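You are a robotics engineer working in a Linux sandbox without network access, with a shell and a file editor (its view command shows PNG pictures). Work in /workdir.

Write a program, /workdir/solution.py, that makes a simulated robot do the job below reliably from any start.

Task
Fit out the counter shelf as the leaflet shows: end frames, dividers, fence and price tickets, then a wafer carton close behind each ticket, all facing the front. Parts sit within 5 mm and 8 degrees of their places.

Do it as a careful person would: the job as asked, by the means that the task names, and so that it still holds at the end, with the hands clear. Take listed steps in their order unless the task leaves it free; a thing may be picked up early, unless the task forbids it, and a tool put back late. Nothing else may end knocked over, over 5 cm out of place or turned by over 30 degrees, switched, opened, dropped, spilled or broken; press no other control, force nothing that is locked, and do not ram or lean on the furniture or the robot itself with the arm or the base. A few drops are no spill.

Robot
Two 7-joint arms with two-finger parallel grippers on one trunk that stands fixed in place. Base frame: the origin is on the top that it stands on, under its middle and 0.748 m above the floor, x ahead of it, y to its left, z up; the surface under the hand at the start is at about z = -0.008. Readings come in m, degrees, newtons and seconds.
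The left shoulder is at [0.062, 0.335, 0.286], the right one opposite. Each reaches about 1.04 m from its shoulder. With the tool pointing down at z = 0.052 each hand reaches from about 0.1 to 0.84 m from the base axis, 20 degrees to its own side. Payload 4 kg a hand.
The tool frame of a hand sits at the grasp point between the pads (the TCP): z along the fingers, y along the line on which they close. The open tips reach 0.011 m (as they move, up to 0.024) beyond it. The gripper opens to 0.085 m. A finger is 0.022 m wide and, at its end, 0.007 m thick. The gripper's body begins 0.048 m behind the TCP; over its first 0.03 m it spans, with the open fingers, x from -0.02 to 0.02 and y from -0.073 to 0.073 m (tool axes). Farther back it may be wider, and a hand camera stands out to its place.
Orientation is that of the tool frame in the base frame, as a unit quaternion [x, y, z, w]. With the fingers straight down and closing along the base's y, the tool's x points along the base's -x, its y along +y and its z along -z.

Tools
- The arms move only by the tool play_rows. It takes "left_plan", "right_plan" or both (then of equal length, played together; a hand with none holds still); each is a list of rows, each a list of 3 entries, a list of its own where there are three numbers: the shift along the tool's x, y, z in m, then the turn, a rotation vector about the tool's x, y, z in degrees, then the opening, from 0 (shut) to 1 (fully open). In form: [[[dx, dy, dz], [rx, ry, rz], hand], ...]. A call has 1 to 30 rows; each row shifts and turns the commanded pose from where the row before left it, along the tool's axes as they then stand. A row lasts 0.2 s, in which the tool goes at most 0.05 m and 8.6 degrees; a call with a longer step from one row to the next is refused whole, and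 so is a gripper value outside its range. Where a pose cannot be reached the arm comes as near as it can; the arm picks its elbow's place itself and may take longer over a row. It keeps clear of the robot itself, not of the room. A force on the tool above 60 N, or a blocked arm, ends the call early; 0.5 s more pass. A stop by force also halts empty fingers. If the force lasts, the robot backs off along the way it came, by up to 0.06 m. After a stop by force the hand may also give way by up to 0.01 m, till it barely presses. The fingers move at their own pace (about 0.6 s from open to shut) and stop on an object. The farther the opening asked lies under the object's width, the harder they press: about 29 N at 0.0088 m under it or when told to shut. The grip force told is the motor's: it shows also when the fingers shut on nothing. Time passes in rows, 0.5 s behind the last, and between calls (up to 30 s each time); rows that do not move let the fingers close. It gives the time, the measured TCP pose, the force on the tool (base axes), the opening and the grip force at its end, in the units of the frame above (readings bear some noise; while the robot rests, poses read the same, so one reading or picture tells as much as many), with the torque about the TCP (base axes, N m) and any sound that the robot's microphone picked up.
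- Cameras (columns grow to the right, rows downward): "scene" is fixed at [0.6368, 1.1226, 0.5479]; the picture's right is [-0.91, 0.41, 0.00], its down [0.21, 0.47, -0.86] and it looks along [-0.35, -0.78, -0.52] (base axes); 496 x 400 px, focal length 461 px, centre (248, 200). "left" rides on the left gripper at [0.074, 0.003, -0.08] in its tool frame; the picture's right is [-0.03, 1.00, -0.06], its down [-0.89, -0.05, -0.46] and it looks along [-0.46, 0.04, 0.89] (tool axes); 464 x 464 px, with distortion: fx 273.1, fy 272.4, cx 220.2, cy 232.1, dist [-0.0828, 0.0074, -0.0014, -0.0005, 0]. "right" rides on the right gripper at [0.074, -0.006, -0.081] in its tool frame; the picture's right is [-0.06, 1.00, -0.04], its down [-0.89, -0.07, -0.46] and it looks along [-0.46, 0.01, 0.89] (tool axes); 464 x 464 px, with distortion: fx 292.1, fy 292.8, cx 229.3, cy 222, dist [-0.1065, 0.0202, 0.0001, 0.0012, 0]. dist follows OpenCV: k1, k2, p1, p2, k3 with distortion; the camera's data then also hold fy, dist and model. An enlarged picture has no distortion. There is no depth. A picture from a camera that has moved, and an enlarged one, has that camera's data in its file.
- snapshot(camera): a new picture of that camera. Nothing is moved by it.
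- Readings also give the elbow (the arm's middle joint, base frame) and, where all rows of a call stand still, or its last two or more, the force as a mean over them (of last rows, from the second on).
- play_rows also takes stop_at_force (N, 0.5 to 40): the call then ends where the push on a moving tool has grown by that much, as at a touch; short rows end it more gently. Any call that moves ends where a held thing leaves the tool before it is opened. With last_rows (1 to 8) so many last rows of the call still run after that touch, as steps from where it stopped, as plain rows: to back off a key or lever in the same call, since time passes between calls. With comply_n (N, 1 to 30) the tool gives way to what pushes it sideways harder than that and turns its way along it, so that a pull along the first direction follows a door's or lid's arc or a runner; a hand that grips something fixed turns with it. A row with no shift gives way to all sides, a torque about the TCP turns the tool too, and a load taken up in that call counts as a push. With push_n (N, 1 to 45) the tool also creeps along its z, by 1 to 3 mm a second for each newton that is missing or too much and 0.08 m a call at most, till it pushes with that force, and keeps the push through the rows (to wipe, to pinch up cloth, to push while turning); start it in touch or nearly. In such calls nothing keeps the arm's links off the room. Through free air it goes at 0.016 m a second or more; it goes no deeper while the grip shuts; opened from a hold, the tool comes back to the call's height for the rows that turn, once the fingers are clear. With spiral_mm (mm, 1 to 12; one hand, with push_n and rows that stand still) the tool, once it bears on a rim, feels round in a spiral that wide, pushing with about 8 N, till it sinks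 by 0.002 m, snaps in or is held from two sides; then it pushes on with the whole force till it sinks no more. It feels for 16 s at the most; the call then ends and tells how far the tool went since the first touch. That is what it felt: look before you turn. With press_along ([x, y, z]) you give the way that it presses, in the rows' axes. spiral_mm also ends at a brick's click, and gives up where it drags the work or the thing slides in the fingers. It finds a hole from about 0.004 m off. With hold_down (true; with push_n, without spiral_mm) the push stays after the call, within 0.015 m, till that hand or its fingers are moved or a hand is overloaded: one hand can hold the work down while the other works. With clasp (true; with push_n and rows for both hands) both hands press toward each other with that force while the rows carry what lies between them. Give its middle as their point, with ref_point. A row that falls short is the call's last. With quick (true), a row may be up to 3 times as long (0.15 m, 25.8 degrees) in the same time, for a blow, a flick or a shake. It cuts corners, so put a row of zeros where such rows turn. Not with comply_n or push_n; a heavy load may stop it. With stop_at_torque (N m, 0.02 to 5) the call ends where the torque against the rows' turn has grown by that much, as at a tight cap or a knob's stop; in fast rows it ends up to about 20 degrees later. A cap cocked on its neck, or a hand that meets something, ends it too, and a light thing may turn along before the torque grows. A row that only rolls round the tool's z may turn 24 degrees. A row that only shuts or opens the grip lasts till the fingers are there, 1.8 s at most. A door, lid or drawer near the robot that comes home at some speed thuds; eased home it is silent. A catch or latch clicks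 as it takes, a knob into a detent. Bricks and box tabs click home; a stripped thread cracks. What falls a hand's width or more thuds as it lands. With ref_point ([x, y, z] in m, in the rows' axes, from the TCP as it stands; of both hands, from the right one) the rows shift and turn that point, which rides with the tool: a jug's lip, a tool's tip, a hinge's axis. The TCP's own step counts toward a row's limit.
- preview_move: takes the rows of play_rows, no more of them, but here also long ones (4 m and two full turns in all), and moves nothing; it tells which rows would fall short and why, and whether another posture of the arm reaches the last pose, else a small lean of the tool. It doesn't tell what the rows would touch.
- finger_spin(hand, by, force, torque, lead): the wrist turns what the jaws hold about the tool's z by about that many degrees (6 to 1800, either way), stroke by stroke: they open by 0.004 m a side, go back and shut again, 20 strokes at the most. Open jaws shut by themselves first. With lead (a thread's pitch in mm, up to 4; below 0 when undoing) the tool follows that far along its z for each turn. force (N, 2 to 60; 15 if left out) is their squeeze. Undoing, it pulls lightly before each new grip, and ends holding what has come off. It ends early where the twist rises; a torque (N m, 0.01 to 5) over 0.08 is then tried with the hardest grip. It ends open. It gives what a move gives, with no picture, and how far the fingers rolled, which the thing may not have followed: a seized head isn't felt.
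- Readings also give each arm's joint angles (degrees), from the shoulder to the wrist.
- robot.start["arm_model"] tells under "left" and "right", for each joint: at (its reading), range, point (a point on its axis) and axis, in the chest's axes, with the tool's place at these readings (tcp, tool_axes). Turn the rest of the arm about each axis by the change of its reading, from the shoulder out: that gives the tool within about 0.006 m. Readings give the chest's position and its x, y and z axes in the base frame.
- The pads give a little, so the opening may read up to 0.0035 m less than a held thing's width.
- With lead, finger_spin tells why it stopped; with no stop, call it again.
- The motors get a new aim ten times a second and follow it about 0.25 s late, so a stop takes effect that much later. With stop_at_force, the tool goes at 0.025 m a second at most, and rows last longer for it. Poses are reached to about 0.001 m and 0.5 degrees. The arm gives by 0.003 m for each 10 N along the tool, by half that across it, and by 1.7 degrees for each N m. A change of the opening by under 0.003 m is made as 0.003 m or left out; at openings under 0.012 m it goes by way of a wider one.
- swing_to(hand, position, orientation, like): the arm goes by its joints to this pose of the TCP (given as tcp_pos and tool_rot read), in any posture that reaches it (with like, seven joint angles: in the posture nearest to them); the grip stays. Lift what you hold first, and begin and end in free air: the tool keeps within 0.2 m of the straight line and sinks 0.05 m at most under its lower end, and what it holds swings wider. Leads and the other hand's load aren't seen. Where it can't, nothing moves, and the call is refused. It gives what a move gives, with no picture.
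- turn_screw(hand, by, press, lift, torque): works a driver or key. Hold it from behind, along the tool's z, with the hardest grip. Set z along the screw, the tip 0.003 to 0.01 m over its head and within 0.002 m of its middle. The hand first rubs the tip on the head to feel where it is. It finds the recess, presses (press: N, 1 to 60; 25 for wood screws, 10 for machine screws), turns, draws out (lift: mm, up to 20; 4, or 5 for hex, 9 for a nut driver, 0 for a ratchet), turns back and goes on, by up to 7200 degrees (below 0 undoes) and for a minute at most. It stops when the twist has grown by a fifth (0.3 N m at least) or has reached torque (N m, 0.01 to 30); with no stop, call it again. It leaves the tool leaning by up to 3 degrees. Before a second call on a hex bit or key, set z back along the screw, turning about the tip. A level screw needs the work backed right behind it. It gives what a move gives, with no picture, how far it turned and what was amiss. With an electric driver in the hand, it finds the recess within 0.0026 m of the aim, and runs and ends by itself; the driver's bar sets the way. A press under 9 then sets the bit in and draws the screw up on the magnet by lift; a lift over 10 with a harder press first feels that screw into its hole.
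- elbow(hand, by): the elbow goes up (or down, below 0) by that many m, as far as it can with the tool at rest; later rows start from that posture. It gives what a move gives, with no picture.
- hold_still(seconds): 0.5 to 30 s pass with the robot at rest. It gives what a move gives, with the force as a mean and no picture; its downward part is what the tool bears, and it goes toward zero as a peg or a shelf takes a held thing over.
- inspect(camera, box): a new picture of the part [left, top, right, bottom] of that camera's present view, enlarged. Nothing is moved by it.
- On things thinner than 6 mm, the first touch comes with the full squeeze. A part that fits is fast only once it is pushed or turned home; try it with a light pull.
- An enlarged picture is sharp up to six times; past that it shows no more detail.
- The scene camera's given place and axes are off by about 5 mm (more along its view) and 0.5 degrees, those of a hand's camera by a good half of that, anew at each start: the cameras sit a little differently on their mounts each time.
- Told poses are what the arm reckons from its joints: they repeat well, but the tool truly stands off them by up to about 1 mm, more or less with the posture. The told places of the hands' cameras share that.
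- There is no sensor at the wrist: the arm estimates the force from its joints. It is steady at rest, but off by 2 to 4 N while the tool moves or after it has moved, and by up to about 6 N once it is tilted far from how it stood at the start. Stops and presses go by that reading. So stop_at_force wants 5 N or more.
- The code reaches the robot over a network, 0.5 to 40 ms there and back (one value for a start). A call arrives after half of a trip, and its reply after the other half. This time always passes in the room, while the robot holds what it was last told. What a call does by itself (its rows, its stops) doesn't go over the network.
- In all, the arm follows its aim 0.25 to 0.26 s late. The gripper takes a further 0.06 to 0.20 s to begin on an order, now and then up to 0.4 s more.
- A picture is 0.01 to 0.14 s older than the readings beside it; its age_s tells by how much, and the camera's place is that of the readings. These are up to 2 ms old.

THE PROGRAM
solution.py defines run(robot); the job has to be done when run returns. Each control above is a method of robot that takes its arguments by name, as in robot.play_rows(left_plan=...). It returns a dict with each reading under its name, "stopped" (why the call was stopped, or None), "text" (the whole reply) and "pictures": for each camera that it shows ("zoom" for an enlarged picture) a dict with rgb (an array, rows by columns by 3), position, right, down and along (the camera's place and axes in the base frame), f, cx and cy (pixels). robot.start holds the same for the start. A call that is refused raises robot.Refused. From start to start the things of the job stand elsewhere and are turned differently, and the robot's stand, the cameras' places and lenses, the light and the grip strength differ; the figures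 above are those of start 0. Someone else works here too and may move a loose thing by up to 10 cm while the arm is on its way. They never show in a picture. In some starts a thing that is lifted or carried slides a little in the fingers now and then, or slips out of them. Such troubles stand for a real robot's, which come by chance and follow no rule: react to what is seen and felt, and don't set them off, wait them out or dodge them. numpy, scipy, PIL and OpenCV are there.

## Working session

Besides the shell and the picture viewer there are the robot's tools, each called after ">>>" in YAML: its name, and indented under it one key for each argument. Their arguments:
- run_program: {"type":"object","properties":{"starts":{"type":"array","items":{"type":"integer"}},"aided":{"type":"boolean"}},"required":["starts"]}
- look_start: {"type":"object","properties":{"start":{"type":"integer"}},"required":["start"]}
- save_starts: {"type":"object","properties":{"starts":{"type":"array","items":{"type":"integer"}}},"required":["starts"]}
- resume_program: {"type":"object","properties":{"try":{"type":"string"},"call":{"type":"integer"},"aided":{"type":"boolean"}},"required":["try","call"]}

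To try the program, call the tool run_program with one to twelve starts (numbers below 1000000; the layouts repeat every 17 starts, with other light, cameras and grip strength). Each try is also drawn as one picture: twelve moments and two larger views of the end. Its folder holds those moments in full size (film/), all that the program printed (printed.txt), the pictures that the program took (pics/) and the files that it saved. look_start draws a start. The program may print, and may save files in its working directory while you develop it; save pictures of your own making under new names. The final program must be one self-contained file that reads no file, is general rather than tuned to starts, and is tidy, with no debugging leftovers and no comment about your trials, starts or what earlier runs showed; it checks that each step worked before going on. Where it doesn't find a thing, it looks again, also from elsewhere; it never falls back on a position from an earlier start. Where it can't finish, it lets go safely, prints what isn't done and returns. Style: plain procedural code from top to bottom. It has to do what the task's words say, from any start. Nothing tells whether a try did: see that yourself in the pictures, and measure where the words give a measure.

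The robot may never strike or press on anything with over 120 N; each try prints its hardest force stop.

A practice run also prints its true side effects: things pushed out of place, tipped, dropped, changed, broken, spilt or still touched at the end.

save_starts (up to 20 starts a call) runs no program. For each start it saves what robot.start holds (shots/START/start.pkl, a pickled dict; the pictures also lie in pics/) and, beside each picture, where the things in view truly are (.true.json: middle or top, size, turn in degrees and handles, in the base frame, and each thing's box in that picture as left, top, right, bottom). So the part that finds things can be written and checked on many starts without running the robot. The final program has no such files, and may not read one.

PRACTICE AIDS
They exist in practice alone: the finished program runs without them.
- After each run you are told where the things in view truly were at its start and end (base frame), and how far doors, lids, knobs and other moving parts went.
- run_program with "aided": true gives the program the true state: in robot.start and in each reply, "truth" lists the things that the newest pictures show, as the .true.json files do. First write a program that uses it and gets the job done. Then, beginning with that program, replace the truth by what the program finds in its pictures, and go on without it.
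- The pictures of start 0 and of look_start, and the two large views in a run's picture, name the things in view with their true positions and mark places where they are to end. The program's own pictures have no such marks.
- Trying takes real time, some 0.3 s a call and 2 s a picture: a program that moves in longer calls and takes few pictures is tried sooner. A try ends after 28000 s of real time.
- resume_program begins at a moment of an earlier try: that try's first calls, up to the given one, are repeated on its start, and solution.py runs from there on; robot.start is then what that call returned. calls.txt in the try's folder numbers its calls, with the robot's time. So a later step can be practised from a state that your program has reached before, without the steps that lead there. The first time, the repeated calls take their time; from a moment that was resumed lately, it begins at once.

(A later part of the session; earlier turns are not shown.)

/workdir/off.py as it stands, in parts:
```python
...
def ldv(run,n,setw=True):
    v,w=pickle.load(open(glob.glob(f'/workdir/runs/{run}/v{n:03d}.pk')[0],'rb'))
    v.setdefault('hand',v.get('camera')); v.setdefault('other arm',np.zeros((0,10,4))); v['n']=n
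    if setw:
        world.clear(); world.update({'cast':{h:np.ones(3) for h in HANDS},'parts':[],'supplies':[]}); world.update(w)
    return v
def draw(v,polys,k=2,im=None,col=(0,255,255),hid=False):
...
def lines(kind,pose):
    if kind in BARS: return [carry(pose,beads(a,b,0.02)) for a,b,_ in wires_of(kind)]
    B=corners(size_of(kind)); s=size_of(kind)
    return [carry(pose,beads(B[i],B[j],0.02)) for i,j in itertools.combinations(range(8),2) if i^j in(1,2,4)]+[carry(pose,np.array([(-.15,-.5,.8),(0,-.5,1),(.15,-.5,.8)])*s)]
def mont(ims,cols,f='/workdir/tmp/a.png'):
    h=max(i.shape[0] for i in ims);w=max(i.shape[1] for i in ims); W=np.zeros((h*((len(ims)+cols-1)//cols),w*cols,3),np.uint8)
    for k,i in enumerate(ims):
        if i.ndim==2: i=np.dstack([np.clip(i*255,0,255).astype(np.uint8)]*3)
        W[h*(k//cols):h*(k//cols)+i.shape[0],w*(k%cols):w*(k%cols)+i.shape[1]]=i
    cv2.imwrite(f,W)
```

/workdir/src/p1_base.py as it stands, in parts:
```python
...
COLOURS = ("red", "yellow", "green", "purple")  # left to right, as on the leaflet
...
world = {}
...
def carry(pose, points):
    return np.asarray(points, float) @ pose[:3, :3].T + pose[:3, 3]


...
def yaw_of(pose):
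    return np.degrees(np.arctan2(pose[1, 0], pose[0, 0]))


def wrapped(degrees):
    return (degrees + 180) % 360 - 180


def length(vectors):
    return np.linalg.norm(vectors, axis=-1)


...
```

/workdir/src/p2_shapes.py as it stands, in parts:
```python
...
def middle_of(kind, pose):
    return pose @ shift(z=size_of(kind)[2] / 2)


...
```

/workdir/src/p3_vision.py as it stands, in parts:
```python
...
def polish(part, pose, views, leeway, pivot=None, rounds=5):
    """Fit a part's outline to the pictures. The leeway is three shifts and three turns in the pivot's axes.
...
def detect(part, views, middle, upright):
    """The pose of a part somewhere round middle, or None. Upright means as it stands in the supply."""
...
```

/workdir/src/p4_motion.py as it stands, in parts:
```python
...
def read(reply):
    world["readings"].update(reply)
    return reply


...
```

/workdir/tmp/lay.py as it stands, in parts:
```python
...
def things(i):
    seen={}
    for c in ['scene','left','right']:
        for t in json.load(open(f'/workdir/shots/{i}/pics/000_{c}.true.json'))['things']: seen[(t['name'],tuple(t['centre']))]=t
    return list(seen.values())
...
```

```bash
cd /workdir; cat src/p4_motion.py src/p6_survey.py src/dev.py src/x5.py off.py tmp/v1.py tmp/t1.py tmp/lay.py
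```

```text
# ---------------------------------------------------------------- moving

def read(reply):
    world["readings"].update(reply)
    return reply


def tool_pose(hand):
    pose = shift(*world["readings"][hand + "_tcp_pos"])
    pose[:3, :3] = Rotation.from_quat(world["readings"][hand + "_tool_rot"]).as_matrix()
    return pose


def grip_width(hand):
    return float(np.clip(world["readings"][hand + "_grip_width"], 0, FULL_OPENING))


def held_by(hand):
    return next((part for part in world["parts"] if part["hand"] == hand), None)


def rest(seconds=0.5):
    read(world["robot"].hold_still(seconds=seconds))


def posture(hand, pose):
    """The elbow's place and the last joint's angle at this pose with the elbow up, or None if out of reach."""
    reach = wrist_of(pose) - SHOULDER[hand]
    span = length(reach)
    if not 0.245 < span < 0.725 or length(reach[:2]) < 0.1:
        return None
    pitch = np.degrees(np.arccos(reach[2] / span)
                       - np.arccos((UPPER_ARM ** 2 + span ** 2 - FOREARM ** 2) / (2 * UPPER_ARM * span)))
    bend = np.degrees(np.arccos((span ** 2 - UPPER_ARM ** 2 - FOREARM ** 2) / (2 * UPPER_ARM * FOREARM)))
    upper_arm = turn("z", np.degrees(np.arctan2(reach[1], reach[0]))) @ turn("y", pitch)
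    wrist = (upper_arm @ turn("y", bend))[:3, :3].T @ pose[:3, :3]
    roll, flex, twist = np.degrees([np.arctan2(wrist[1, 2], wrist[0, 2]), np.arccos(np.clip(wrist[2, 2], -1, 1)),
                                    np.arctan2(wrist[2, 1], wrist[2, 0])])
    if pitch < -15 or abs(roll) > 120 or not 8 < flex < 112 or abs(twist) > 168:
        return None
    return SHOULDER[hand] + UPPER_ARM * upper_arm[:3, 2], twist


def bearing(hand, numbers):
    """The direction from the shoulder to the hand, seen from above."""
    offset = carry(hand_pose(*numbers), (0, 0, -WRIST_BEHIND_TCP / 2)) - SHOULDER[hand]
    return np.degrees(np.arctan2(offset[1], offset[0]))


def steps_through(hand, poses, step, swing=7.5):
    """Poses a row apart from the present aim on, turning the way that the last joint allows."""
    here = hand_numbers(world["aim"][hand])
    twist = world["readings"][hand + "_joint angles"][6] * (1 if hand == "right" else -1)
    twist += wrapped(here[3] - bearing(hand, here) - twist)
    steps = []
    for pose in poses:
        there = hand_numbers(pose)
        sweep = wrapped(bearing(hand, there) - bearing(hand, here))
        change = wrapped(there[3] - here[3])
        if abs(change) + abs(sweep) > 25 and abs(twist + change - sweep) > 180:
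            change -= 360 * np.sign(twist + change - sweep)
        twist += change - sweep
        there[3] = here[3] + change
        turning = np.hypot(abs(change) + abs(there[4] - here[4]), there[5] - here[5])
        count = int(np.ceil(max(length(there[:3] - here[:3]) / step, turning / swing, 1)))
        steps += [hand_pose(*numbers) for numbers in np.linspace(here, there, count + 1)[1:]]
        here = there
    return steps


def rows_for(hand, steps):
    moves = [inverse(a) @ b for a, b in zip([world["aim"][hand]] + steps, steps)]
    opening = float(np.clip(world["opening"][hand] / FULL_OPENING, 0, 1))
    return [[m[:3, 3].tolist(), rotation_vector(m).tolist(), opening] for m in moves]


def in_reach(hand, poses):
    rows = rows_for(hand, steps_through(hand, poses, step=0.3, swing=50))
    try:
        return "fall short" not in world["robot"].preview_move(**{hand + "_plan": rows})["text"]
    except world["robot"].Refused:
        return False


def play(hand, poses, step=0.035, **options):
    """Lead the hand through the poses. Returns None, or why it did not get there."""
    steps = steps_through(hand, poses, step)
    for first in range(0, len(steps), 30):
        batch = steps[first:first + 30]
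        reply = read(world["robot"].play_rows(**{hand + "_plan": rows_for(hand, batch)}, **options))
        miss = inverse(batch[-1]) @ tool_pose(hand)
        why = reply["stopped"]
        if "out of reach" in reply["text"] and (length(miss[:3, 3]) > 0.002 or length(rotation_vector(miss)) > 1):
            why = why or "out of reach"
        if why and "on the row's line" in why:
            line = beads(world["aim"][hand][:3, 3], batch[-1][:3, 3], 0.0001)
            nearest = line[length(line - tool_pose(hand)[:3, 3]).argmin()]
            world["aim"][hand] = shift(*nearest - line[-1]) @ batch[-1]
        else:
            world["aim"][hand] = tool_pose(hand) if why else batch[-1]
        if why:
            return why
    return None


def move(hand, *poses, step=0.035):
    why = play(hand, poses, step)
    if why:
        raise Trouble(f"the {hand} hand did not arrive ({why})")


def feel_toward(hand, pose, force=7):
    """Go straight and slowly until something is touched. Returns how far short of the pose that was."""
    why = play(hand, [pose], step=0.003, stop_at_force=force)
    if why and "as was asked" not in why:
        raise Trouble(f"the {hand} hand was stopped ({why})")
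    return length(pose[:3, 3] - world["aim"][hand][:3, 3])


def set_opening(hand, opening):
    world["opening"][hand] = round(float(np.clip(opening, 0, FULL_OPENING)), 4)
    play(hand, [world["aim"][hand]] * 2)


def load_points(hand):
    """Points all over the hand and what it holds, in the tool frame."""
    points, part = hand_body(round(grip_width(hand), 3))[1], held_by(hand)
    return np.vstack([points, carry(inverse(part["grasp"]), part_body(part["kind"])[1])]) if part else points


def arms_apart(hand, pose, elbow, other_arm):
    links = np.vstack([beads(SHOULDER[hand], elbow, 0.05), beads(elbow, wrist_of(pose), 0.05)])
    return distances(links, other_arm).min() > 0.09 and gap(carry(pose, load_points(hand)[::3]), other_arm) > 0.035


def way_is_clear(hand, poses, solids, other_arm):
    """Check a way that goes straight up, across and straight down; near its ends it may pass things closely."""
    points, start = load_points(hand), world["aim"][hand]
    tight = min(0.002, *(gap(carry(pose, points), solids) - 0.0005 for pose in (start, poses[-1])))
    all_solids, reached = np.vstack([solids, back_room()]), None
    for pose in steps_through(hand, poses, step=0.015):
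        arm = posture(hand, pose)
        if reached and (arm is None or abs(arm[1] - reached[1]) > 60):
            return False
        reached = arm
        if arm and not arms_apart(hand, pose, arm[0], other_arm):
            return False
        near_end = any(np.allclose(pose[:2], end[:2], atol=1e-5) for end in (start, poses[-1]))
        if gap(carry(pose, points), solids if near_end else all_solids) < (tight if near_end else 0.018):
            return False
    return True


def way_to(hand, goal, onward=()):
    """The lowest clear way to the goal from which the onward poses are in reach too, or None."""
    start = world["aim"][hand]
    solids, other_arm = scenery(), arm_solids(OTHER[hand])
    ends = [hand_numbers(pose) for pose in (start, goal)]
    twist = np.mean([wrapped(end[3] - bearing(hand, end)) for end in ends])
    for hub in (None, (ends[0][:2] + ends[1][:2]) / 2, *HUBS[hand]):
        refusals = 0
        for height in np.arange(min(start[2, 3], goal[2, 3]), max(start[2, 3], goal[2, 3], 0.38) + 0.03, 0.02):
            poses = [shift(z=max(height - pose[2, 3], 0)) @ pose for pose in (start, goal)] + [goal]
            if hub is not None:
                spot = (*hub, (poses[0][2, 3] + poses[1][2, 3]) / 2)
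                poses.insert(1, hand_pose(*spot, bearing(hand, (*spot, 0)) + twist))
            if refusals < 2 and way_is_clear(hand, poses, solids, other_arm):
                if in_reach(hand, [*poses, *onward]):
                    return poses
                refusals += 1
    return None


def travel(hand, goal, onward=()):
    way = way_to(hand, goal, onward)
    if way is None:
        raise Trouble(f"the {hand} hand has no clear way")
    move(hand, *way)


def park(hand):
    if length(world["aim"][hand][:3, 3] - PARKING[hand][:3]) > 0.01:
        travel(hand, hand_pose(*PARKING[hand]))


# ---------------------------------------------------------------- choosing where to look from

@functools.lru_cache(maxsize=None)
def glances():
    """Ways to hold the camera: the hand's turn, the direction from the thing to the camera, and the bother."""
    table = []
    for heading, tilt, lean in itertools.product(range(0, 360, 30), range(-45, 31, 15), range(-30, 31, 15)):
        pose = hand_pose(0, 0, 0, heading, tilt, lean)
        for bother, ray in ((0, (-0.24, 0, 0.97)), (0.4, (-0.3, 0.35, 0.89)), (0.4, (-0.3, -0.35, 0.89))):
            table.append((pose, heading, -pose[:3, :3] @ ray, bother + np.hypot(tilt, lean) / 40))
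    return [np.array(column) for column in zip(*table)]


def viewpoints(hand, points, directions, distance, heading, part):
    """Hand poses that show the points from about one of these directions, the best first."""
    turns, headings, toward, bother = glances()
    off = np.degrees(np.arccos(np.clip((toward @ unit(np.atleast_2d(directions)).T).max(1), -1, 1)))
    wanted, weight = (hand_numbers(world["aim"][hand])[3], 1 / 200) if heading is None else (heading, 1 / 10)
    costs = (bother + off / 8 + weight * np.abs(wrapped(headings - wanted)))[:, None] + [0, 0.6, 1.4, 2.4]
    solids, other_arm = scenery(without=part), arm_solids(OTHER[hand])
    low = solids_of([brick((-2, 2), (-2, 2), (-1, world["counter"] + 0.17))])
    obstacles = np.vstack([solids, back_room(), low])
    own_solids, own_points = hand_body(round(grip_width(hand), 3))
    side, found = world["lens"][hand]["rgb"].shape[0], []
    for i, j in zip(*np.unravel_index(np.argsort(costs, axis=None), costs.shape)):
        if len(found) > 5 and costs[i, j] > found[0][0]:
            break
        eye = points.mean(0) + toward[i] * distance * (1, 1.25, 1.5, 1.8)[j]
        pose = shift(*eye) @ turns[i] @ shift(*-world["mount"][hand][:3, 3])
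        arm = posture(hand, pose)
        if arm and gap(carry(pose, own_points[::3]), obstacles) > 0.025 and arms_apart(hand, pose, arm[0], other_arm):
            seen = (np.abs(project(lens_at(hand, pose), points) - side / 2) < 0.47 * side).all(1)
            seen &= ~screened(eye, points, np.vstack([solids, other_arm, own_solids @ inverse(pose)]))
            found = sorted(found + [(costs[i, j] + 6 * (1 - seen.mean()), pose)], key=lambda entry: entry[0])
    return [pose for _, pose in found[:6]]


def look_at(hand, points, directions, distance, heading=None, part=None):
    """Bring the hand's camera to where it sees the points, and take a picture of them."""
    for pose in viewpoints(hand, points, directions, distance, heading, part):
        way = way_to(hand, pose)
        if way:
            move(hand, *way)
            rest()
            return look(hand, points)
    raise Trouble(f"the {hand} camera has no view")


def from_above(azimuth, slant):
    """The direction that leans from straight up by slant, toward the azimuth."""
    return (turn("z", azimuth) @ turn("y", slant))[:3, 2]


# ---------------------------------------------------------------- looking round

def begin(robot):
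    world.clear()
    world.update({"robot": robot, "readings": dict(robot.start), "scale": 1.0, "counter": 0.0,
                  "shelf": None, "parts": [], "supplies": [],
                  "cast": {hand: np.ones(3) for hand in HANDS},
                  "mount error": {hand: np.eye(4) for hand in HANDS}})
    world["aim"] = {hand: tool_pose(hand) for hand in HANDS}
    world["opening"] = {hand: FULL_OPENING for hand in HANDS}
    world["lens"] = {hand: look(hand) for hand in HANDS}
    world["mount"] = {hand: inverse(tool_pose(hand)) @ world["lens"][hand]["told"] for hand in HANDS}


def search_shelf():
    """Look over the counter in front of the left arm until the shelf's sockets show."""
    for x, y, heading in ((0.33, 0.35, 135), (0.36, 0.33, 45), (0.4, 0.2, 0), (0.42, 0.48, 90), (0.27, 0.25, -45)):
        area = corners((0.36, 0.36, 0.05)) + (x, y, 0)
        found = guess_shelf(look_at("left", area, from_above(heading, 12), 0.38, heading))
        if found:
            return found
    raise Trouble("the shelf was not found")


def gauge_camera(hand):
    """Calibrate a hand's camera on the shelf's sockets; the left one also measures the shelf."""
    middle = 0.0 if hand == "left" else 0.1
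    views = []
    for extra in (0, 20):
        yaw, sockets = yaw_of(world["shelf"]) + extra, carry(world["shelf"], world["scale"] * SOCKETS)
        for x, half, distance, heading, slant in ((middle, 0.17 - middle / 2, 0.32, 270, 0),
                                                  (0.12, 0.05, 0.25, 180, 12), (1.6 * middle - 0.12, 0.05, 0.25, 180, 12),
                                                  (0, 0.17, 0.42, 180, 30), (middle, 0.17 - middle / 2, 0.32, 90, 5)):
            points = sockets[np.abs(SOCKETS[:, 0] - x) < half]
            views.append(look_at(hand, points, from_above(yaw + heading, slant), distance, yaw + heading))
        if calibrate(hand, views, measure_kit=hand == "left") < 0.1:
            pixels = np.vstack([view["rgb"][::8, ::8].reshape(-1, 3) + 1.0 for view in views])
            world["cast"][hand] = np.median(pixels / pixels.mean(1, keepdims=True), axis=0)
            world["counter"] = world["shelf"][2, 3]
            return
    raise Trouble(f"the {hand} camera could not be calibrated on the shelf")


def look_round(hand, middle, width, azimuth):
    """Pictures of the area round middle from above and from all sides."""
    area = carry(shift(*middle[:2], world["counter"]) @ turn("z", azimuth), corners((width, width, 0.1), 0.03))
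    directions = [UP] + [from_above(azimuth + angle, 22) for angle in (0, 72, 144, 216, 288)]
    return [look_at(hand, area, direction, 0.36) for direction in directions]


# ---- development wrapper
import pickle as _pk, time as _tm, traceback as _tb, copy as _cp
np.set_printoptions(precision=4,suppress=True,linewidth=170)
_n=[0]
_look=look
def look(hand,points=None):
    v=_look(hand,points); _n[0]+=1
    w={k:x for k,x in world.items() if k not in('robot','lens','readings','memo')}
    w['readings']={k:x for k,x in world['readings'].items() if k not in('pictures','truth')}
    if 'lens' in world: w['lens']={h:dict(l,maps={},rgb=np.zeros((464,1,1),np.uint8)) for h,l in world['lens'].items()}
    _pk.dump((dict(v,maps={}),w),open('v%03d.pk'%_n[0],'wb')); v['n']=_n[0]
    return v
def log(*a):
    with open('log.txt','a') as f: print('[%5.1f v%d]'%(world['readings']['time'],_n[0]),*a,file=f)
_play=play
def play(hand,poses,step=0.035,**o):
    why=_play(hand,poses,step,**o); r=world['readings']
    with open('moves.txt','a') as f:
        arm=posture(hand,tool_pose(hand))
        print('[%5.1f v%d]'%(r['time'],_n[0]),hand[0],[hand_numbers(p).round(3).tolist() for p in poses],'miss',((inverse(poses[-1])@tool_pose(hand))[:3,3]*1000).round(1),'q',r[hand+'_joint angles'],'model',arm and (round(arm[1]),round(1000*length(arm[0]-r[hand+'_elbow']))),'w',r[hand+'_grip_width'],r[hand+'_grip_force'],'F',r[hand+'_contact_force'],why and why[:90],[l for l in r['text'].split('\n') if 'heard' in l],file=f)
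    return why
def in_reach(hand,poses):
    rows=rows_for(hand,steps_through(hand,poses,step=0.3,swing=50))
    try: t=world["robot"].preview_move(**{hand+"_plan":rows})["text"]
    except world["robot"].Refused as e: t='fall short REFUSED '+str(e)
    if 'fall short' in t: log('  preview',hand,len(rows),[hand_numbers(p).round(3).tolist() for p in [world['aim'][hand]]+list(poses)],t[:260].replace('\n',' '))
    return 'fall short' not in t
def run(robot):
    begin(robot); t0=_tm.time()
    park('right')
    world['shelf'],world['scale']=search_shelf()
    gauge_camera('left'); log('cal',world['shelf'][:3,3],yaw_of(world['shelf']),world['scale'],world['mount error']['left'][:3,3]*1000,rotation_vector(world['mount error']['left']))
    look_round('left',carry(world['shelf'],(-0.29,0.03,0)),0.3,yaw_of(world['shelf'])); log('block')
    park('left'); keep=world['shelf']
    gauge_camera('right'); log('cal',(world['shelf'][:3,3]-keep[:3,3])*1000,world['mount error']['right'][:3,3]*1000,rotation_vector(world['mount error']['right']))
    look_round('right',carry(world['shelf'],(0.29,0.01,0)),0.24,yaw_of(world['shelf'])-90); log('insert')
    park('right')
    log('real',_tm.time()-t0)
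import glob,pickle,sys,time
for f in sorted(glob.glob('/workdir/src/p[0-9]_*.py')): exec(compile(open(f).read(),f,'exec'))
np.set_printoptions(precision=4,suppress=True,linewidth=170)
def ldv(run,n,setw=True):
    v,w=pickle.load(open(glob.glob(f'/workdir/runs/{run}/v{n:03d}.pk')[0],'rb'))
    v.setdefault('hand',v.get('camera')); v.setdefault('other arm',np.zeros((0,10,4))); v['n']=n
    if setw:
        world.clear(); world.update({'cast':{h:np.ones(3) for h in HANDS},'parts':[],'supplies':[]}); world.update(w)
    return v
def draw(v,polys,k=2,im=None,col=(0,255,255),hid=False):
    if im is None:
        im=v['rgb'][:,:,::-1].copy()
        if hid: im[picture_map(v,'hidden')>0,0]=150
        im=cv2.resize(im,None,fx=k,fy=k,interpolation=cv2.INTER_CUBIC); cv2.putText(im,str(v.get('n')),(4,14),0,0.5,(0,255,255),1)
    for P in polys:
        uv=(project(v,np.atleast_2d(P))+0.5)*k-0.5
        if len(uv)==1: cv2.circle(im,tuple(np.round(uv[0]*16).astype(int)),8,col,-1,cv2.LINE_AA,4)
        else: cv2.polylines(im,[np.round(np.clip(uv,-1e4,1e4)*16).astype(np.int32)],False,col,1,cv2.LINE_AA,4)
    return im
def lines(kind,pose):
    if kind in BARS: return [carry(pose,beads(a,b,0.02)) for a,b,_ in wires_of(kind)]
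    B=corners(size_of(kind)); s=size_of(kind)
    return [carry(pose,beads(B[i],B[j],0.02)) for i,j in itertools.combinations(range(8),2) if i^j in(1,2,4)]+[carry(pose,np.array([(-.15,-.5,.8),(0,-.5,1),(.15,-.5,.8)])*s)]
def mont(ims,cols,f='/workdir/tmp/a.png'):
    h=max(i.shape[0] for i in ims);w=max(i.shape[1] for i in ims); W=np.zeros((h*((len(ims)+cols-1)//cols),w*cols,3),np.uint8)
    for k,i in enumerate(ims):
        if i.ndim==2: i=np.dstack([np.clip(i*255,0,255).astype(np.uint8)]*3)
        W[h*(k//cols):h*(k//cols)+i.shape[0],w*(k%cols):w*(k%cols)+i.shape[1]]=i
    cv2.imwrite(f,W)
exec(open('/workdir/off.py').read())
ims=[]
run=sys.argv[1]
for n in sys.argv[3:]:
    v=ldv(run,int(n)); im=v['rgb'][:,:,::-1].copy(); cv2.putText(im,n,(4,14),0,0.5,(0,255,255),1); ims.append(im)
mont(ims,int(sys.argv[2]))
exec(open('/workdir/off.py').read())
run=sys.argv[1]
B=[ldv(run,n) for n in(3,8,9)]; I=[ldv(run,n) for n in(14,15,16)]
for vs,x,lst in((B,-0.3,[('fence','dark'),('end frame','dark'),('end frame','dark')]+[('divider','dark')]*3),(I,0.29,[(k,c) for k in('carton','ticket') for c in COLOURS])):
    mid=carry(world['shelf'],(x,0.03,0))
    for k,c in lst:
        t=time.time(); p={'kind':k,'colour':c,'hand':None,'lost':True,'pose':None}; world['parts'].append(p)
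        P=detect(p,vs,mid,True)
        if P is None: print(k,c,None,time.time()-t); continue
        P,m,sn=polish(p,P,vs,(0.002,0.002,0.001,2,0.3,1)); p.update(pose=P,lost=False)
        print(k,c,middle_of(k,P)[:3,3],round(yaw_of(P),1),P[:2,2],round(m,2),round(sn,2),round(time.time()-t,1))
L=[l for p in world['parts'] if not p['lost'] for l in lines(p['kind'],p['pose'])]
mont([draw(v,L,k=1.3) for v in B+I],3)
import json,numpy as np
def things(i):
    seen={}
    for c in ['scene','left','right']:
        for t in json.load(open(f'/workdir/shots/{i}/pics/000_{c}.true.json'))['things']: seen[(t['name'],tuple(t['centre']))]=t
    return list(seen.values())
def layout(i):
    T=things(i); sh=[t for t in T if t['name']=='counter shelf'][0]; s=sh['size'][0]/0.336; z=sh['foot_top_z'][0]
    a=np.radians(sh['yaw']); O=np.array(sh['centre'][:2])-0.032*s*np.array([-np.sin(a),np.cos(a)])
    C=[t for t in T if 'carton' in t['name']]; b=np.radians(np.mean([t['yaw']%180 for t in T if 'carton' in t['name'] or 'ticket' in t['name']])-180)
    c=np.mean([t['centre'][:2] for t in C],0)
    return s,z,O,a,c,b,T
if __name__=='__main__':
  for i in range(17):
    s,z,O,a,c,b,T=layout(i); R=lambda a:np.array([[np.cos(a),-np.sin(a)],[np.sin(a),np.cos(a)]])
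    pk=[O+s*R(a)@[x,-0.054] for x in(-.117,-.039,.039,.117)]; tk=[c+s*R(b)@[x,y] for y in(-.0975,-.1425) for x in(-.045,.045)]
    L=np.array([.06,.33]);Rr=np.array([.06,-.33]); n=lambda P,B:[int(1000*np.linalg.norm(p-B)) for p in P]
    print(i,round(s,3),'pk L',n(pk,L),'R',n(pk,Rr),'tk L',n(tk,L),'base rel outer tk',(R(b).T@(L-tk[2])*1000).round(),'flip',[t['name'][0] for t in T if 'ticket' in t['name'] and t['yaw']>0])
    if i in(8,10): print([(t['name'][:9],(R(b).T@(np.array(t['centre'][:2])-c)/s*1000).round().tolist()) for t in T if 'carton' in t['name'] or 'ticket' in t['name'] or 'insert' in t['name']])
```

```bash
cd /workdir; for d in runs/014*; do echo $d; cat $d/log.txt | cut -c1-330; done; ls runs/014_start4; cut -c1-260 runs/014_start4/moves.txt | head -30
```

```text
runs/014_start118
[ 27.2 v8] cal [ 0.2733  0.3595 -0.0027] -135.60110007786065 1.0196021538436868 [-0.8958 -3.0755 -0.469 ] [ 0.1739 -0.1946 -0.0556]
[ 48.9 v14] block
[ 70.1 v19] cal [-0.0244 -0.1337  0.2429] [-0.1691 -3.9206 -1.4797] [-0.1486  0.0326 -0.0894]
[ 99.2 v25] insert
[102.3 v25] real 85.11830759048462
runs/014_start12
[ 27.4 v8] cal [ 0.3566  0.3416 -0.0104] -144.1096865627691 0.9468259801202211 [ 0.8646 -2.5403  4.0999] [-0.0525 -0.2288 -0.311 ]
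[ 49.1 v14] block
[ 65.5 v18]   preview right 5 [[0.322, 0.357, 0.359, 30.0, -15.0, 15.0], [0.322, 0.357, 0.384, 30.0, -15.0, 15.0], [0.312, 0.261, 0.384, -60.0, -0.0, -0.0], [0.312, 0.261, 0.264, -60.0, -0.0, -0.0]] right hand would fall short: row 2, 3, 4, 5 (row 2: joint 4 at its end (1 is at the shoulder); short by 0.014 m and 15.0 degrees; a
[ 65.5 v18]   preview right 5 [[0.322, 0.357, 0.359, 30.0, -15.0, 15.0], [0.322, 0.357, 0.404, 30.0, -15.0, 15.0], [0.312, 0.261, 0.404, -60.0, -0.0, -0.0], [0.312, 0.261, 0.264, -60.0, -0.0, -0.0]] right hand would fall short: row 1, 2, 3, 4, 5 (row 1: joint 4 at its end (1 is at the shoulder); short by 0.012 m and 0.0 degrees;
[ 65.5 v18]   preview right 5 [[0.322, 0.357, 0.359, 30.0, -15.0, 15.0], [0.322, 0.357, 0.384, 30.0, -15.0, 15.0], [0.317, 0.309, 0.384, -14.726, -0.0, -0.0], [0.312, 0.261, 0.384, -60.0, -0.0, -0.0], [0.312, 0.261, 0.264, -60.0, -0.0, -0.0]] right hand would fall short: row 2, 3, 4, 5 (row 2: joint 4 at its end (1 is at the sho
[ 65.5 v18]   preview right 5 [[0.322, 0.357, 0.359, 30.0, -15.0, 15.0], [0.322, 0.357, 0.404, 30.0, -15.0, 15.0], [0.317, 0.309, 0.404, -14.726, -0.0, -0.0], [0.312, 0.261, 0.404, -60.0, -0.0, -0.0], [0.312, 0.261, 0.264, -60.0, -0.0, -0.0]] right hand would fall short: row 1, 2, 3, 4, 5 (row 1: joint 4 at its end (1 is at the 
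[ 70.5 v19] cal [-0.8326  0.2048 -0.3028] [ 2.1186  0.6054 -8.4011] [ 0.0133 -0.0445  0.2169]
[106.2 v25] insert
[108.5 v25] real 93.66685032844543
runs/014_start27
[ 27.5 v8] cal [ 0.346   0.3201 -0.0105] -131.67136151446425 0.9818715010137247 [ 3.2523 -0.447  -1.1257] [ 0.0427 -0.0396  0.0083]
[ 48.8 v14] block
[ 71.4 v19] cal [ 0.1114 -0.8112 -0.2668] [-1.4937 -1.8359 -2.2889] [0.1073 0.0808 0.0055]
[108.8 v25] insert
[112.5 v25] real 90.06944274902344
runs/014_start4
[ 27.5 v8] cal [ 0.3815  0.4081 -0.0053] -153.26489420370652 0.9889762154749434 [ 0.3632 -2.2797  0.2986] [-0.085  -0.1656 -0.2428]
[ 52.4 v14] block
[ 76.0 v19] cal [ 0.5857  0.4718 -0.1749] [-0.9964 -0.2846  3.8945] [0.0308 0.2041 0.2377]
[105.8 v25] insert
[108.9 v25] real 92.50009679794312
runs/014_start45
[ 27.2 v8] cal [ 0.287   0.3542 -0.006 ] -122.89419889626645 0.9349119808679437 [-1.8021 -0.0931 -5.2253] [-0.0558  0.2015 -0.0669]
[ 48.7 v14] block
[ 74.1 v19] cal [ 0.422  -0.3634  0.0097] [ 1.1095 -0.2453 -4.4738] [ 0.0053 -0.0921  0.0422]
[101.0 v25] insert
[103.2 v25] real 85.92893862724304
runs/014_start7
[ 28.0 v8] cal [ 0.3597  0.2949 -0.0059] -133.3834310704192 0.9901384806508846 [ 0.569   0.2116 -1.6934] [-0.2122 -0.0109 -0.0306]
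[ 50.3 v14] block
[ 73.4 v19] cal [0.5222 0.0056 0.1451] [ 2.2998 -2.1202 -1.1718] [ 0.07   -0.1893 -0.0988]
[111.7 v25] insert
[115.5 v25] real 95.84735751152039
calls.txt
film
film.png
log.txt
moves.txt
pics
printed.txt
solution.py
v001.pk
v002.pk
v003.pk
v004.pk
v005.pk
v006.pk
v007.pk
v008.pk
v009.pk
v010.pk
v011.pk
v012.pk
v013.pk
v014.pk
v015.pk
v016.pk
v017.pk
v018.pk
v019.pk
v020.pk
v021.pk
v022.pk
v023.pk
v024.pk
v025.pk
[  4.4 v2] r [[0.372, 0.06, 0.299, -179.771, 0.115, 0.0], [0.25, -0.06, 0.34, 60.0, -0.0, -0.0], [0.25, -0.06, 0.34, 60.0, -0.0, -0.0]] miss [-0.3 -0.1 -0.7] q [66.8, 2.5, 12.7, 97.8, -0.4, 79.8, 5.9] model (5, 2) w 0.0852 0.1 F [0.2, 2.4, -1.3] None []
[  7.0 v2] l [[0.403, 0.62, 0.348, -179.885, -0.0, 0.115], [0.316, 0.358, 0.309, 150.0, -0.0, -0.0], [0.316, 0.358, 0.309, 150.0, -0.0, -0.0]] miss [ 0.3 -0.7 -0.1] q [-2.5, -6.2, 3.5, 112.0, 0.4, 74.3, -144.3] model (144, 8) w 0.0852 0.0 F [0.0, -0.2, -0.2] N
[ 10.5 v3] l [[0.316, 0.358, 0.309, 150.0, -0.0, -0.0], [0.426, 0.326, 0.267, 120.0, -15.0, -0.0], [0.426, 0.326, 0.267, 120.0, -15.0, -0.0]] miss [-0.7 -0.   0. ] q [7.4, 17.2, -3.6, 95.6, 12.6, 77.6, -134.7] model (134, 12) w 0.0852 0.1 F [-0.3, -0.7, -2.7] 
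[ 15.3 v4] l [[0.426, 0.326, 0.267, 120.0, -15.0, -0.0], [0.277, 0.316, 0.207, 30.0, -0.0, -0.0], [0.277, 0.316, 0.207, 30.0, -0.0, -0.0]] miss [ 0.1 -0.1  0.2] q [-0.6, -4.7, -3.8, 131.7, -0.2, 52.8, -32.9] model (34, 3) w 0.0852 0.1 F [-0.2, -0.5, 0.1] None 
[ 18.7 v5] l [[0.277, 0.316, 0.207, 30.0, -0.0, -0.0], [0.491, 0.423, 0.207, 30.0, -0.0, -0.0], [0.491, 0.423, 0.207, 30.0, -0.0, -0.0]] miss [ 0.3 -0.1  0.1] q [-9.8, 23.6, 3.5, 96.1, -1.6, 60.4, -16.0] model (18, 2) w 0.0852 0.0 F [0.3, -1.8, -0.7] None []
[ 21.7 v6] l [[0.491, 0.423, 0.207, 30.0, -0.0, -0.0], [0.492, 0.429, 0.354, 30.0, 15.0, -0.0], [0.492, 0.429, 0.354, 30.0, 15.0, -0.0]] miss [0.  0.1 0.3] q [-13.7, 29.3, 3.9, 60.8, -5.5, 104.7, -13.3] model (15, 2) w 0.0852 0.0 F [-0.2, -0.2, -1.9] None []
[ 26.5 v7] l [[0.492, 0.429, 0.354, 30.0, 15.0, -0.0], [0.399, 0.373, 0.274, -60.0, -0.0, -0.0], [0.399, 0.373, 0.274, -60.0, -0.0, -0.0]] miss [0.3 0.5 0.4] q [-18.2, 7.4, -12.3, 105.2, 1.9, 67.6, 65.5] model (-67, 16) w 0.0852 0.1 F [-0.5, -1.2, -1.0] None [
[ 31.2 v8] l [[0.399, 0.373, 0.274, -60.0, -0.0, -0.0], [0.625, 0.561, 0.318, -60.0, -15.0, -0.0], [0.625, 0.561, 0.318, -60.0, -15.0, -0.0]] miss [-0.1  0.2  0.3] q [-33.6, 44.8, -10.8, 40.2, -7.6, 94.7, 85.3] model (-89, 25) w 0.0852 0.0 F [0.4, 0.4, -0.8] N
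[ 34.3 v9] l [[0.625, 0.561, 0.318, -60.0, -15.0, -0.0], [0.53, 0.474, 0.296, -60.0, -15.0, -0.0], [0.53, 0.474, 0.296, -60.0, -15.0, -0.0]] miss [-0.3  0.6  0.7] q [-35.1, 25.3, -13.4, 78.9, -9.6, 74.8, 85.4] model (-90, 32) w 0.0852 0.1 F [-0.3, -0.8, 0.0] N
[ 38.1 v10] l [[0.53, 0.474, 0.296, -60.0, -15.0, -0.0], [0.63, 0.447, 0.315, -30.0, -0.0, 15.0], [0.63, 0.447, 0.315, -30.0, -0.0, 15.0]] miss [ 0.2  1.  -0.4] q [-5.0, 31.2, 0.3, 64.6, 12.4, 75.6, 33.1] model (-33, 5) w 0.0852 0.1 F [0.0, -0.6, -2.0] None []
[ 41.0 v11] l [[0.63, 0.447, 0.315, -30.0, -0.0, 15.0], [0.713, 0.548, 0.32, -30.0, -0.0, 15.0], [0.713, 0.548, 0.32, -30.0, -0.0, 15.0]] miss [-0.3  0.7  0.9] q [-13.6, 49.7, 0.8, 29.3, 10.0, 90.4, 45.0] model (-45, 5) w 0.0852 0.1 F [-0.4, -0.7, -1.2] None [
[ 47.8 v12] l [[0.713, 0.548, 0.32, -30.0, -0.0, 15.0], [0.38, 0.3, 0.318, -26.972, -0.0, -0.0], [0.63, 0.577, 0.315, 30.0, -0.0, -15.0], [0.63, 0.577, 0.315, 30.0, -0.0, -15.0]] miss [ 0.1  0.3 -0. ] q [-28.2, 46.3, 8.9, 36.8, -21.6, 97.8, 1.5] model (1, 9) w
[ 51.4 v13] l [[0.63, 0.577, 0.315, 30.0, -0.0, -15.0], [0.53, 0.55, 0.296, 60.0, -15.0, -0.0], [0.53, 0.55, 0.296, 60.0, -15.0, -0.0]] miss [-0.2  0.   0.2] q [-3.4, 21.8, 23.6, 84.7, -0.2, 62.9, -35.1] model (44, 38) w 0.0852 0.0 F [1.6, -1.2, -0.7] None []
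[ 54.4 v14] l [[0.53, 0.55, 0.296, 60.0, -15.0, -0.0], [0.42, 0.56, 0.33, 40.0, -0.0, -0.0], [0.42, 0.56, 0.33, 40.0, -0.0, -0.0]] miss [-0.5 -0.2  0. ] q [-18.2, 16.2, 20.1, 83.7, -5.7, 81.1, -1.4] model (7, 24) w 0.0852 0.0 F [0.6, -1.0, -1.8] None []
[ 57.6 v14] r [[0.25, -0.06, 0.34, 60.0, -0.0, -0.0], [0.357, 0.281, 0.26, 120.0, -15.0, -0.0], [0.357, 0.281, 0.26, 120.0, -15.0, -0.0]] miss [-0.2  0.1  0.2] q [58.6, 50.4, 1.5, 38.6, -14.3, 84.2, 62.8] model (62, 4) w 0.0852 0.1 F [-0.3, 2.5, -1.3] None []
[ 62.4 v15] r [[0.357, 0.281, 0.26, 120.0, -15.0, -0.0], [0.271, 0.307, 0.202, 30.0, -0.0, -0.0], [0.271, 0.307, 0.202, 30.0, -0.0, -0.0]] miss [0.3 0.3 0.2] q [77.1, 58.8, 23.1, 31.2, -19.5, 92.3, -35.4] model (-42, 29) w 0.0852 0.0 F [-1.5, 1.4, 0.1] None []
[ 66.6 v16] r [[0.271, 0.307, 0.202, 30.0, -0.0, -0.0], [0.22, 0.15, 0.227, 30.578, -0.0, -0.0], [0.317, 0.311, 0.253, 30.0, -15.0, -0.0], [0.317, 0.311, 0.253, 30.0, -15.0, -0.0]] miss [ 0.2  0.2 -0. ] q [81.6, 49.6, 26.6, 44.0, -11.6, 77.3, -34.5] model (-44
[ 69.6 v17] r [[0.317, 0.311, 0.253, 30.0, -15.0, -0.0], [0.381, 0.34, 0.367, 30.0, -15.0, 30.0], [0.381, 0.34, 0.367, 30.0, -15.0, 30.0]] miss [-0.1  0.2 -0.4] q [62.5, 42.7, 16.1, 42.1, -32.7, 71.0, -23.3] model (-28, 22) w 0.0852 0.1 F [0.0, 3.7, 1.2] None 
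[ 75.0 v18] r [[0.381, 0.34, 0.367, 30.0, -15.0, 30.0], [0.344, 0.286, 0.263, -60.0, 15.0, -0.0], [0.344, 0.286, 0.263, -60.0, 15.0, -0.0]] miss [ 0.5 -0.1 -0.3] q [68.4, 50.7, 29.7, 40.4, -36.8, 87.6, -109.9] model (-119, 46) w 0.0852 0.1 F [0.7, 2.2, 0.0] No
[ 82.8 v19] r [[0.344, 0.286, 0.263, -60.0, 15.0, -0.0], [0.22, 0.15, 0.379, 14.566, -0.0, -0.0], [0.132, 0.201, 0.496, 90.0, -15.0, -0.0], [0.132, 0.201, 0.496, 90.0, -15.0, -0.0]] miss [-0.3  0.8 -0.5] q [83.1, 23.2, 5.2, 43.8, -5.1, 98.1, 10.2] model (9, 2)
[ 88.9 v20] r [[0.132, 0.201, 0.496, 90.0, -15.0, -0.0], [0.27, 0.02, 0.437, 58.637, -0.0, -0.0], [-0.025, 0.238, 0.378, 90.0, -15.0, -0.0], [-0.025, 0.238, 0.378, 90.0, -15.0, -0.0]] miss [0.2 0.2 0.5] q [100.0, 25.6, 0.6, 62.4, 2.2, 77.3, -10.0] model (-10, 
[ 91.9 v21] r [[-0.025, 0.238, 0.378, 90.0, -15.0, -0.0], [0.04, 0.177, 0.294, 120.0, -15.0, -0.0], [0.04, 0.177, 0.294, 120.0, -15.0, -0.0]] miss [-0.4 -0.3 -0.6] q [78.5, 19.5, -12.1, 87.7, -4.0, 60.1, 32.0] model (36, 27) w 0.0852 0.0 F [-0.7, 2.3, -1.5] No
[ 95.7 v22] r [[0.04, 0.177, 0.294, 120.0, -15.0, -0.0], [0.164, 0.147, 0.294, 180.0, -15.0, -0.0], [0.164, 0.147, 0.294, 180.0, -15.0, -0.0]] miss [-0.8 -0.4  0.4] q [54.4, 31.1, -25.0, 72.1, -2.1, 82.6, 103.8] model (114, 59) w 0.0852 0.0 F [0.4, 2.3, -2.4] 
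[101.1 v23] r [[0.164, 0.147, 0.294, 180.0, -15.0, -0.0], [0.223, 0.172, 0.294, 60.0, -15.0, -0.0], [0.223, 0.172, 0.294, 60.0, -15.0, -0.0]] miss [0.2 0.2 0.5] q [78.3, 20.5, 6.4, 85.7, 0.9, 59.2, -12.9] model (-16, 6) w 0.0852 0.1 F [0.6, 3.3, -0.2] None []
[104.8 v24] r [[0.223, 0.172, 0.294, 60.0, -15.0, -0.0], [0.259, 0.303, 0.294, 120.0, -15.0, -0.0], [0.259, 0.303, 0.294, 120.0, -15.0, -0.0]] miss [-0.6  0.4  0.5] q [62.8, 46.0, -11.6, 42.5, -3.2, 82.6, 49.8] model (54, 27) w 0.0852 0.1 F [-0.5, 2.7, -1.8] N
[108.9 v25] r [[0.259, 0.303, 0.294, 120.0, -15.0, -0.0], [0.25, -0.06, 0.34, 60.0, -0.0, -0.0], [0.25, -0.06, 0.34, 60.0, -0.0, -0.0]] miss [-0.7  1.  -0.1] q [56.7, 2.6, 2.7, 97.7, -0.5, 79.6, 6.1] model (6, 5) w 0.0852 0.1 F [-0.5, 1.6, -1.8] None []
```

```bash
cd /workdir; python3 tmp/v1.py 014_start4 4 9 10 11 12 13 14 20 21 22 23 24 25
```

```text
(no output)
```

View /workdir/tmp/a.png

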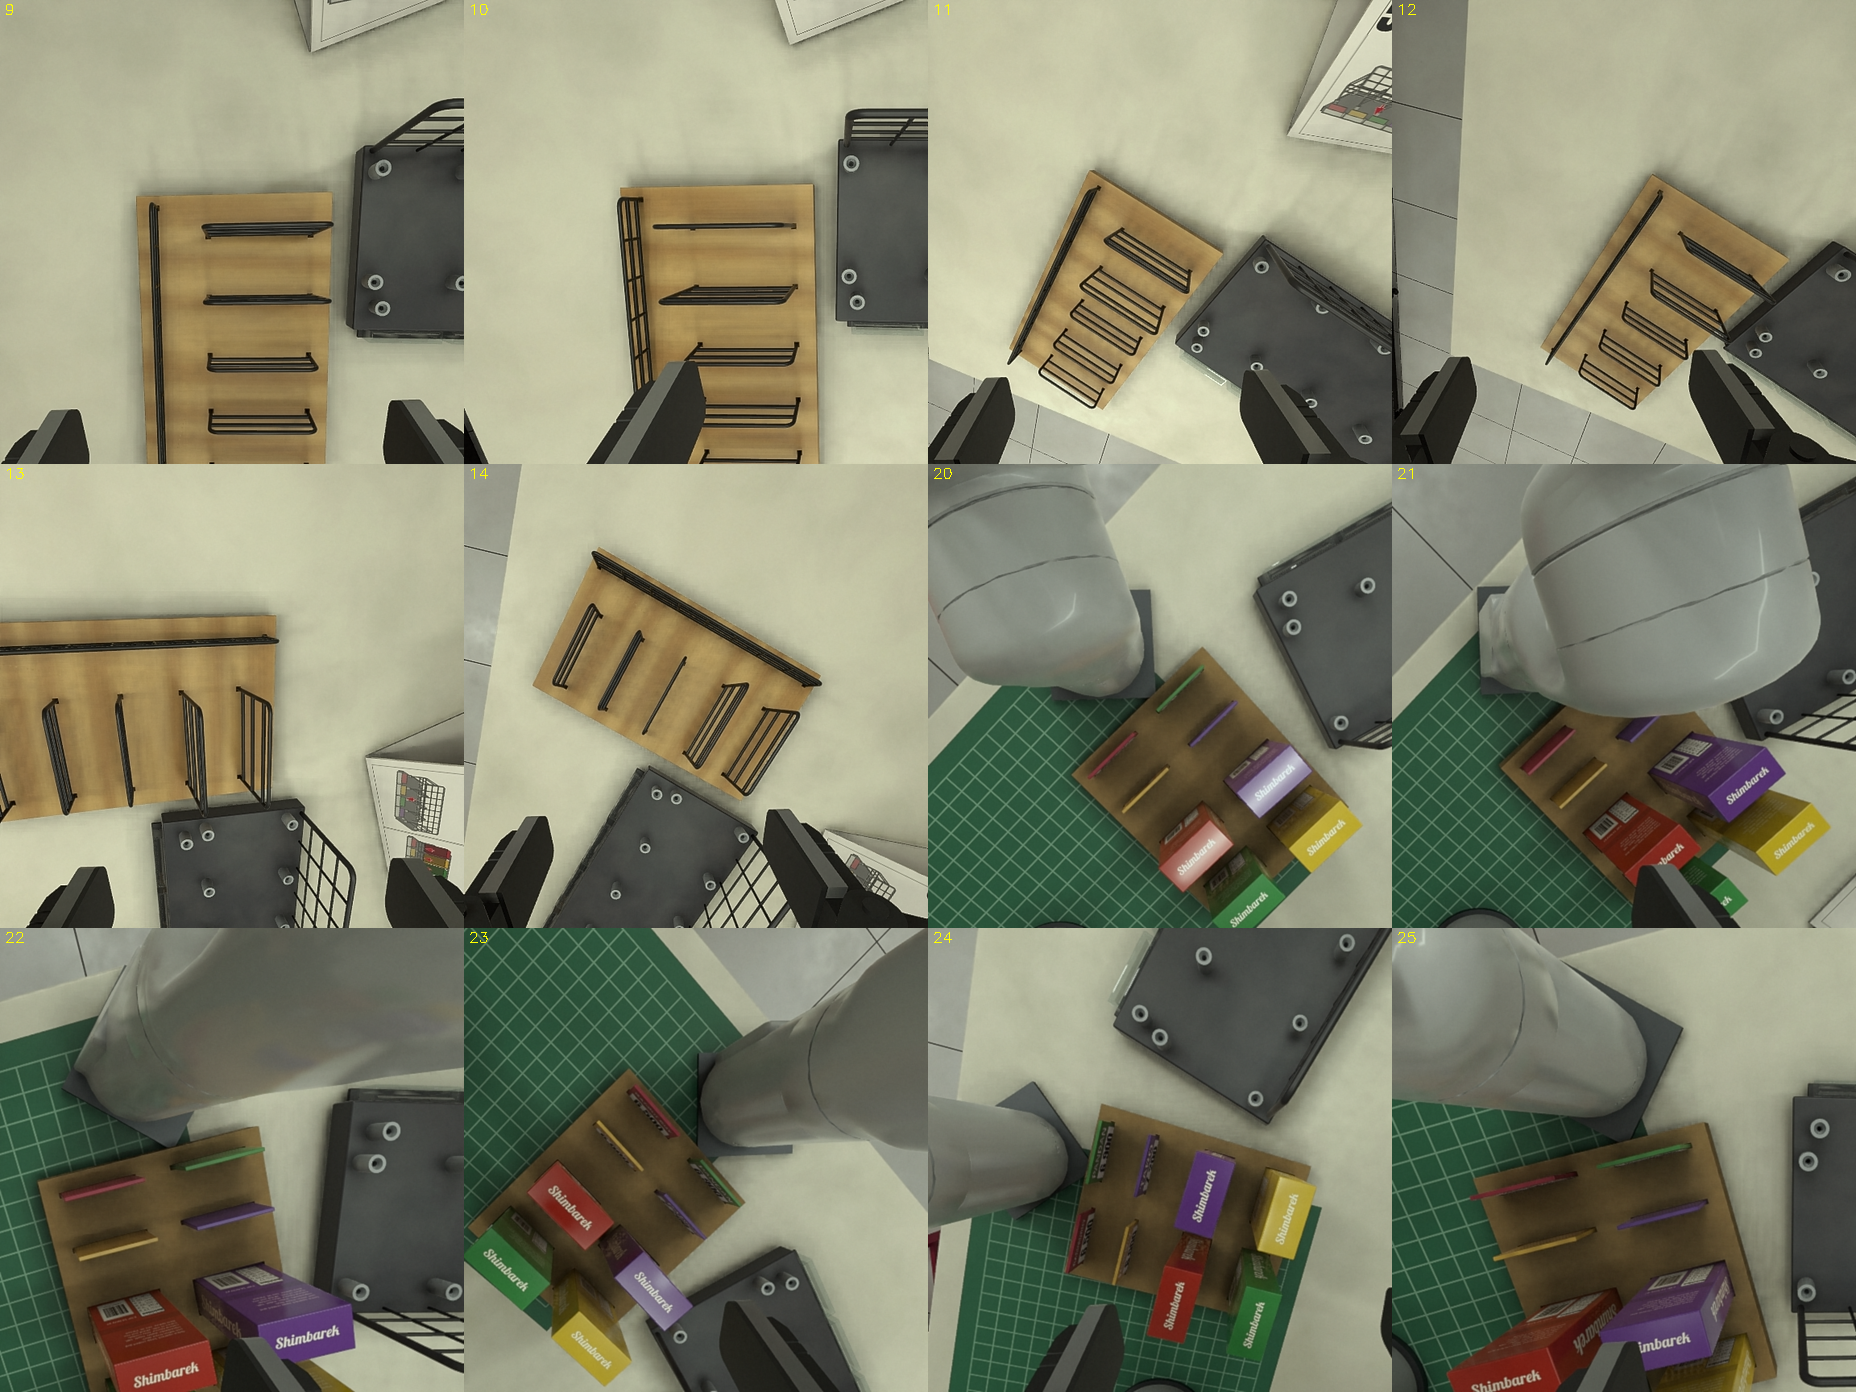

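View /workdir/start0/pics/000_scene.png

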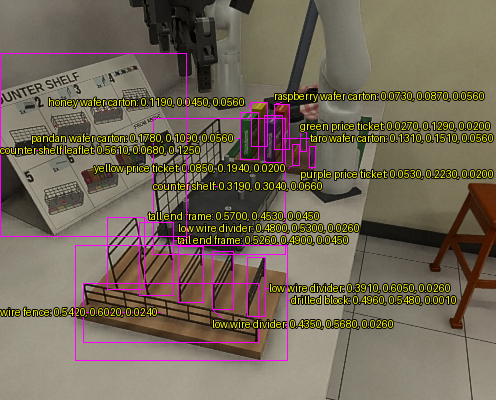

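```bash
cd /workdir; cat > tmp/t2.py <<'E'
exec(open('/workdir/off.py').read())
sys.path.insert(0,'/workdir/tmp'); from lay import things
run=sys.argv[1]; which=sys.argv[2]; T=things(int(run.split('start')[1])%17)
NM={'red':'raspberry','yellow':'honey','green':'pandan','purple':'taro'}
def err(k,c,P):
    m=middle_of(k,P)[:3,3]; C=[t for t in T if k in t['name'] and (c=='dark' or c in t['name'] or NM[c] in t['name'])]
    if not C: return 'no truth'
    t=min(C,key=lambda t:length(t['centre']-m)); return (1000*(m-t['centre'])).round(1),round(wrapped(2*(yaw_of(P)-t['yaw']))/2,1),round(wrapped(yaw_of(P)-t['yaw']))
B=[ldv(run,n) for n in range(9,15)]; I=[ldv(run,n) for n in range(20,26)]
jobs={'b':(B,-0.3,[('fence','dark'),('end frame','dark'),('end frame','dark')]+[('divider','dark')]*3),'i':(I,0.29,[(k,c) for k in('carton','ticket') for c in COLOURS])}
for w in which:
    vs,x,lst=jobs[w]
    mid=carry(world['shelf'],(x,0.03,0))
    for k,c in lst:
        t=time.time(); p={'kind':k,'colour':c,'hand':None,'lost':True,'pose':None}; world['parts'].append(p)
        P=detect(p,vs,mid,True)
        if P is None: print(k,c,None,time.time()-t); continue
        P,m,sn=polish(p,P,vs,(0.002,0.002,0.001,2,0.3,1)); p.update(pose=P,lost=False)
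        print(k,c,err(k,c,P),P[:2,2],round(m,2),round(sn,2),round(time.time()-t,1))
L=[l for p in world['parts'] if not p['lost'] for l in lines(p['kind'],p['pose'])]
mont([draw(v,L,k=1.3) for w in which for v in jobs[w][0]],3)
E
(python3 tmp/t2.py 014_start4 bi > tmp/o1.txt &  python3 tmp/t2.py 014_start7 bi > tmp/o2.txt; wait); cat tmp/o1.txt tmp/o2.txt
```

```text
fence dark (array([-0.9, -1.1, -0.8]), np.float64(0.2), 0) [-0.0281 -0.015 ] 0.98 0.84 7.0
end frame dark (array([-0.9, -0.5,  0.2]), np.float64(0.2), 0) [ 0.0264 -0.0456] 0.98 1.0 6.0
end frame dark (array([-1.1, -0.4, -0.2]), np.float64(0.2), 0) [ 0.0214 -0.0421] 0.98 1.0 6.4
divider dark (array([-0.6, -1.1,  0.6]), np.float64(0.2), -180) [-0.0175  0.0342] 0.98 0.95 4.9
divider dark (array([-0.5, -1. ,  0.3]), np.float64(0.1), 0) [-0.0243  0.039 ] 0.97 0.95 4.9
divider dark (array([-0.5, -0.9,  0.6]), np.float64(0.1), -180) [-0.0141  0.0285] 0.95 0.57 5.2
carton red (array([ 0.9, -0.6,  0.6]), np.float64(-0.4), 0) [-0.0012  0.0074] 0.87 0.87 3.2
carton yellow (array([-1.5,  0.1,  0.5]), np.float64(0.2), 0) [-0.0005 -0.0024] 0.67 0.77 17.6
carton green None 12.125310897827148
carton purple (array([-0.3, -1. ,  0.4]), np.float64(1.1), -179) [-0.0023  0.014 ] 0.67 0.94 14.1
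ticket red (array([0.3, 0. , 1.4]), np.float64(-0.4), 180) [-0.012   0.0089] 0.87 1.0 2.0
ticket yellow None 11.185161352157593
ticket green None 9.607106447219849
ticket purple (array([ 1.6, -0.6, -0.1]), np.float64(0.2), -180) [-0.0476  0.0508] 0.7 0.91 5.3
fence dark (array([ 0.2, -0.6, -1.1]), np.float64(-0.1), 180) [-0.0156 -0.0203] 0.98 0.99 8.0
end frame dark (array([ 0.4, -0.4,  0.1]), np.float64(0.0), -180) [ 0.044  -0.0269] 0.99 1.0 6.1
end frame dark (array([-0.3, -0.8, -0.2]), np.float64(-0.1), 0) [ 0.0407 -0.024 ] 0.99 0.96 6.2
divider dark (array([ 0.1,  0.1, -0.1]), np.float64(-0.1), 0) [-0.036   0.0237] 0.99 1.0 4.5
divider dark (array([ 0.5, -0.4, -0.1]), np.float64(-0.1), 0) [-0.0388  0.0247] 0.98 1.0 5.0
divider dark (array([-0. , -0.9,  0. ]), np.float64(-0.1), 180) [-0.0409  0.0259] 0.97 1.0 5.1
carton red (array([0.6, 1. , 1.1]), np.float64(0.1), 0) [ 0.006  -0.0061] 0.75 0.98 14.7
carton yellow (array([ 0.6, -0.2,  1.1]), np.float64(0.5), 1) [ 0.0079 -0.0084] 0.6 0.95 14.8
carton green None 9.032692193984985
carton purple (array([-0.2,  1. ,  0.4]), np.float64(0.2), 0) [ 0.0141 -0.0123] 0.63 0.98 13.6
ticket red (array([-0.7,  1.5,  0.2]), np.float64(0.5), -180) [ 0.0497 -0.0562] 0.72 0.82 6.9
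ticket yellow None 8.890342473983765
ticket green None 5.534424781799316
ticket purple (array([ 1.3,  1. , -1. ]), np.float64(0.5), -180) [-0.0037 -0.0028] 0.6 0.72 6.7
```

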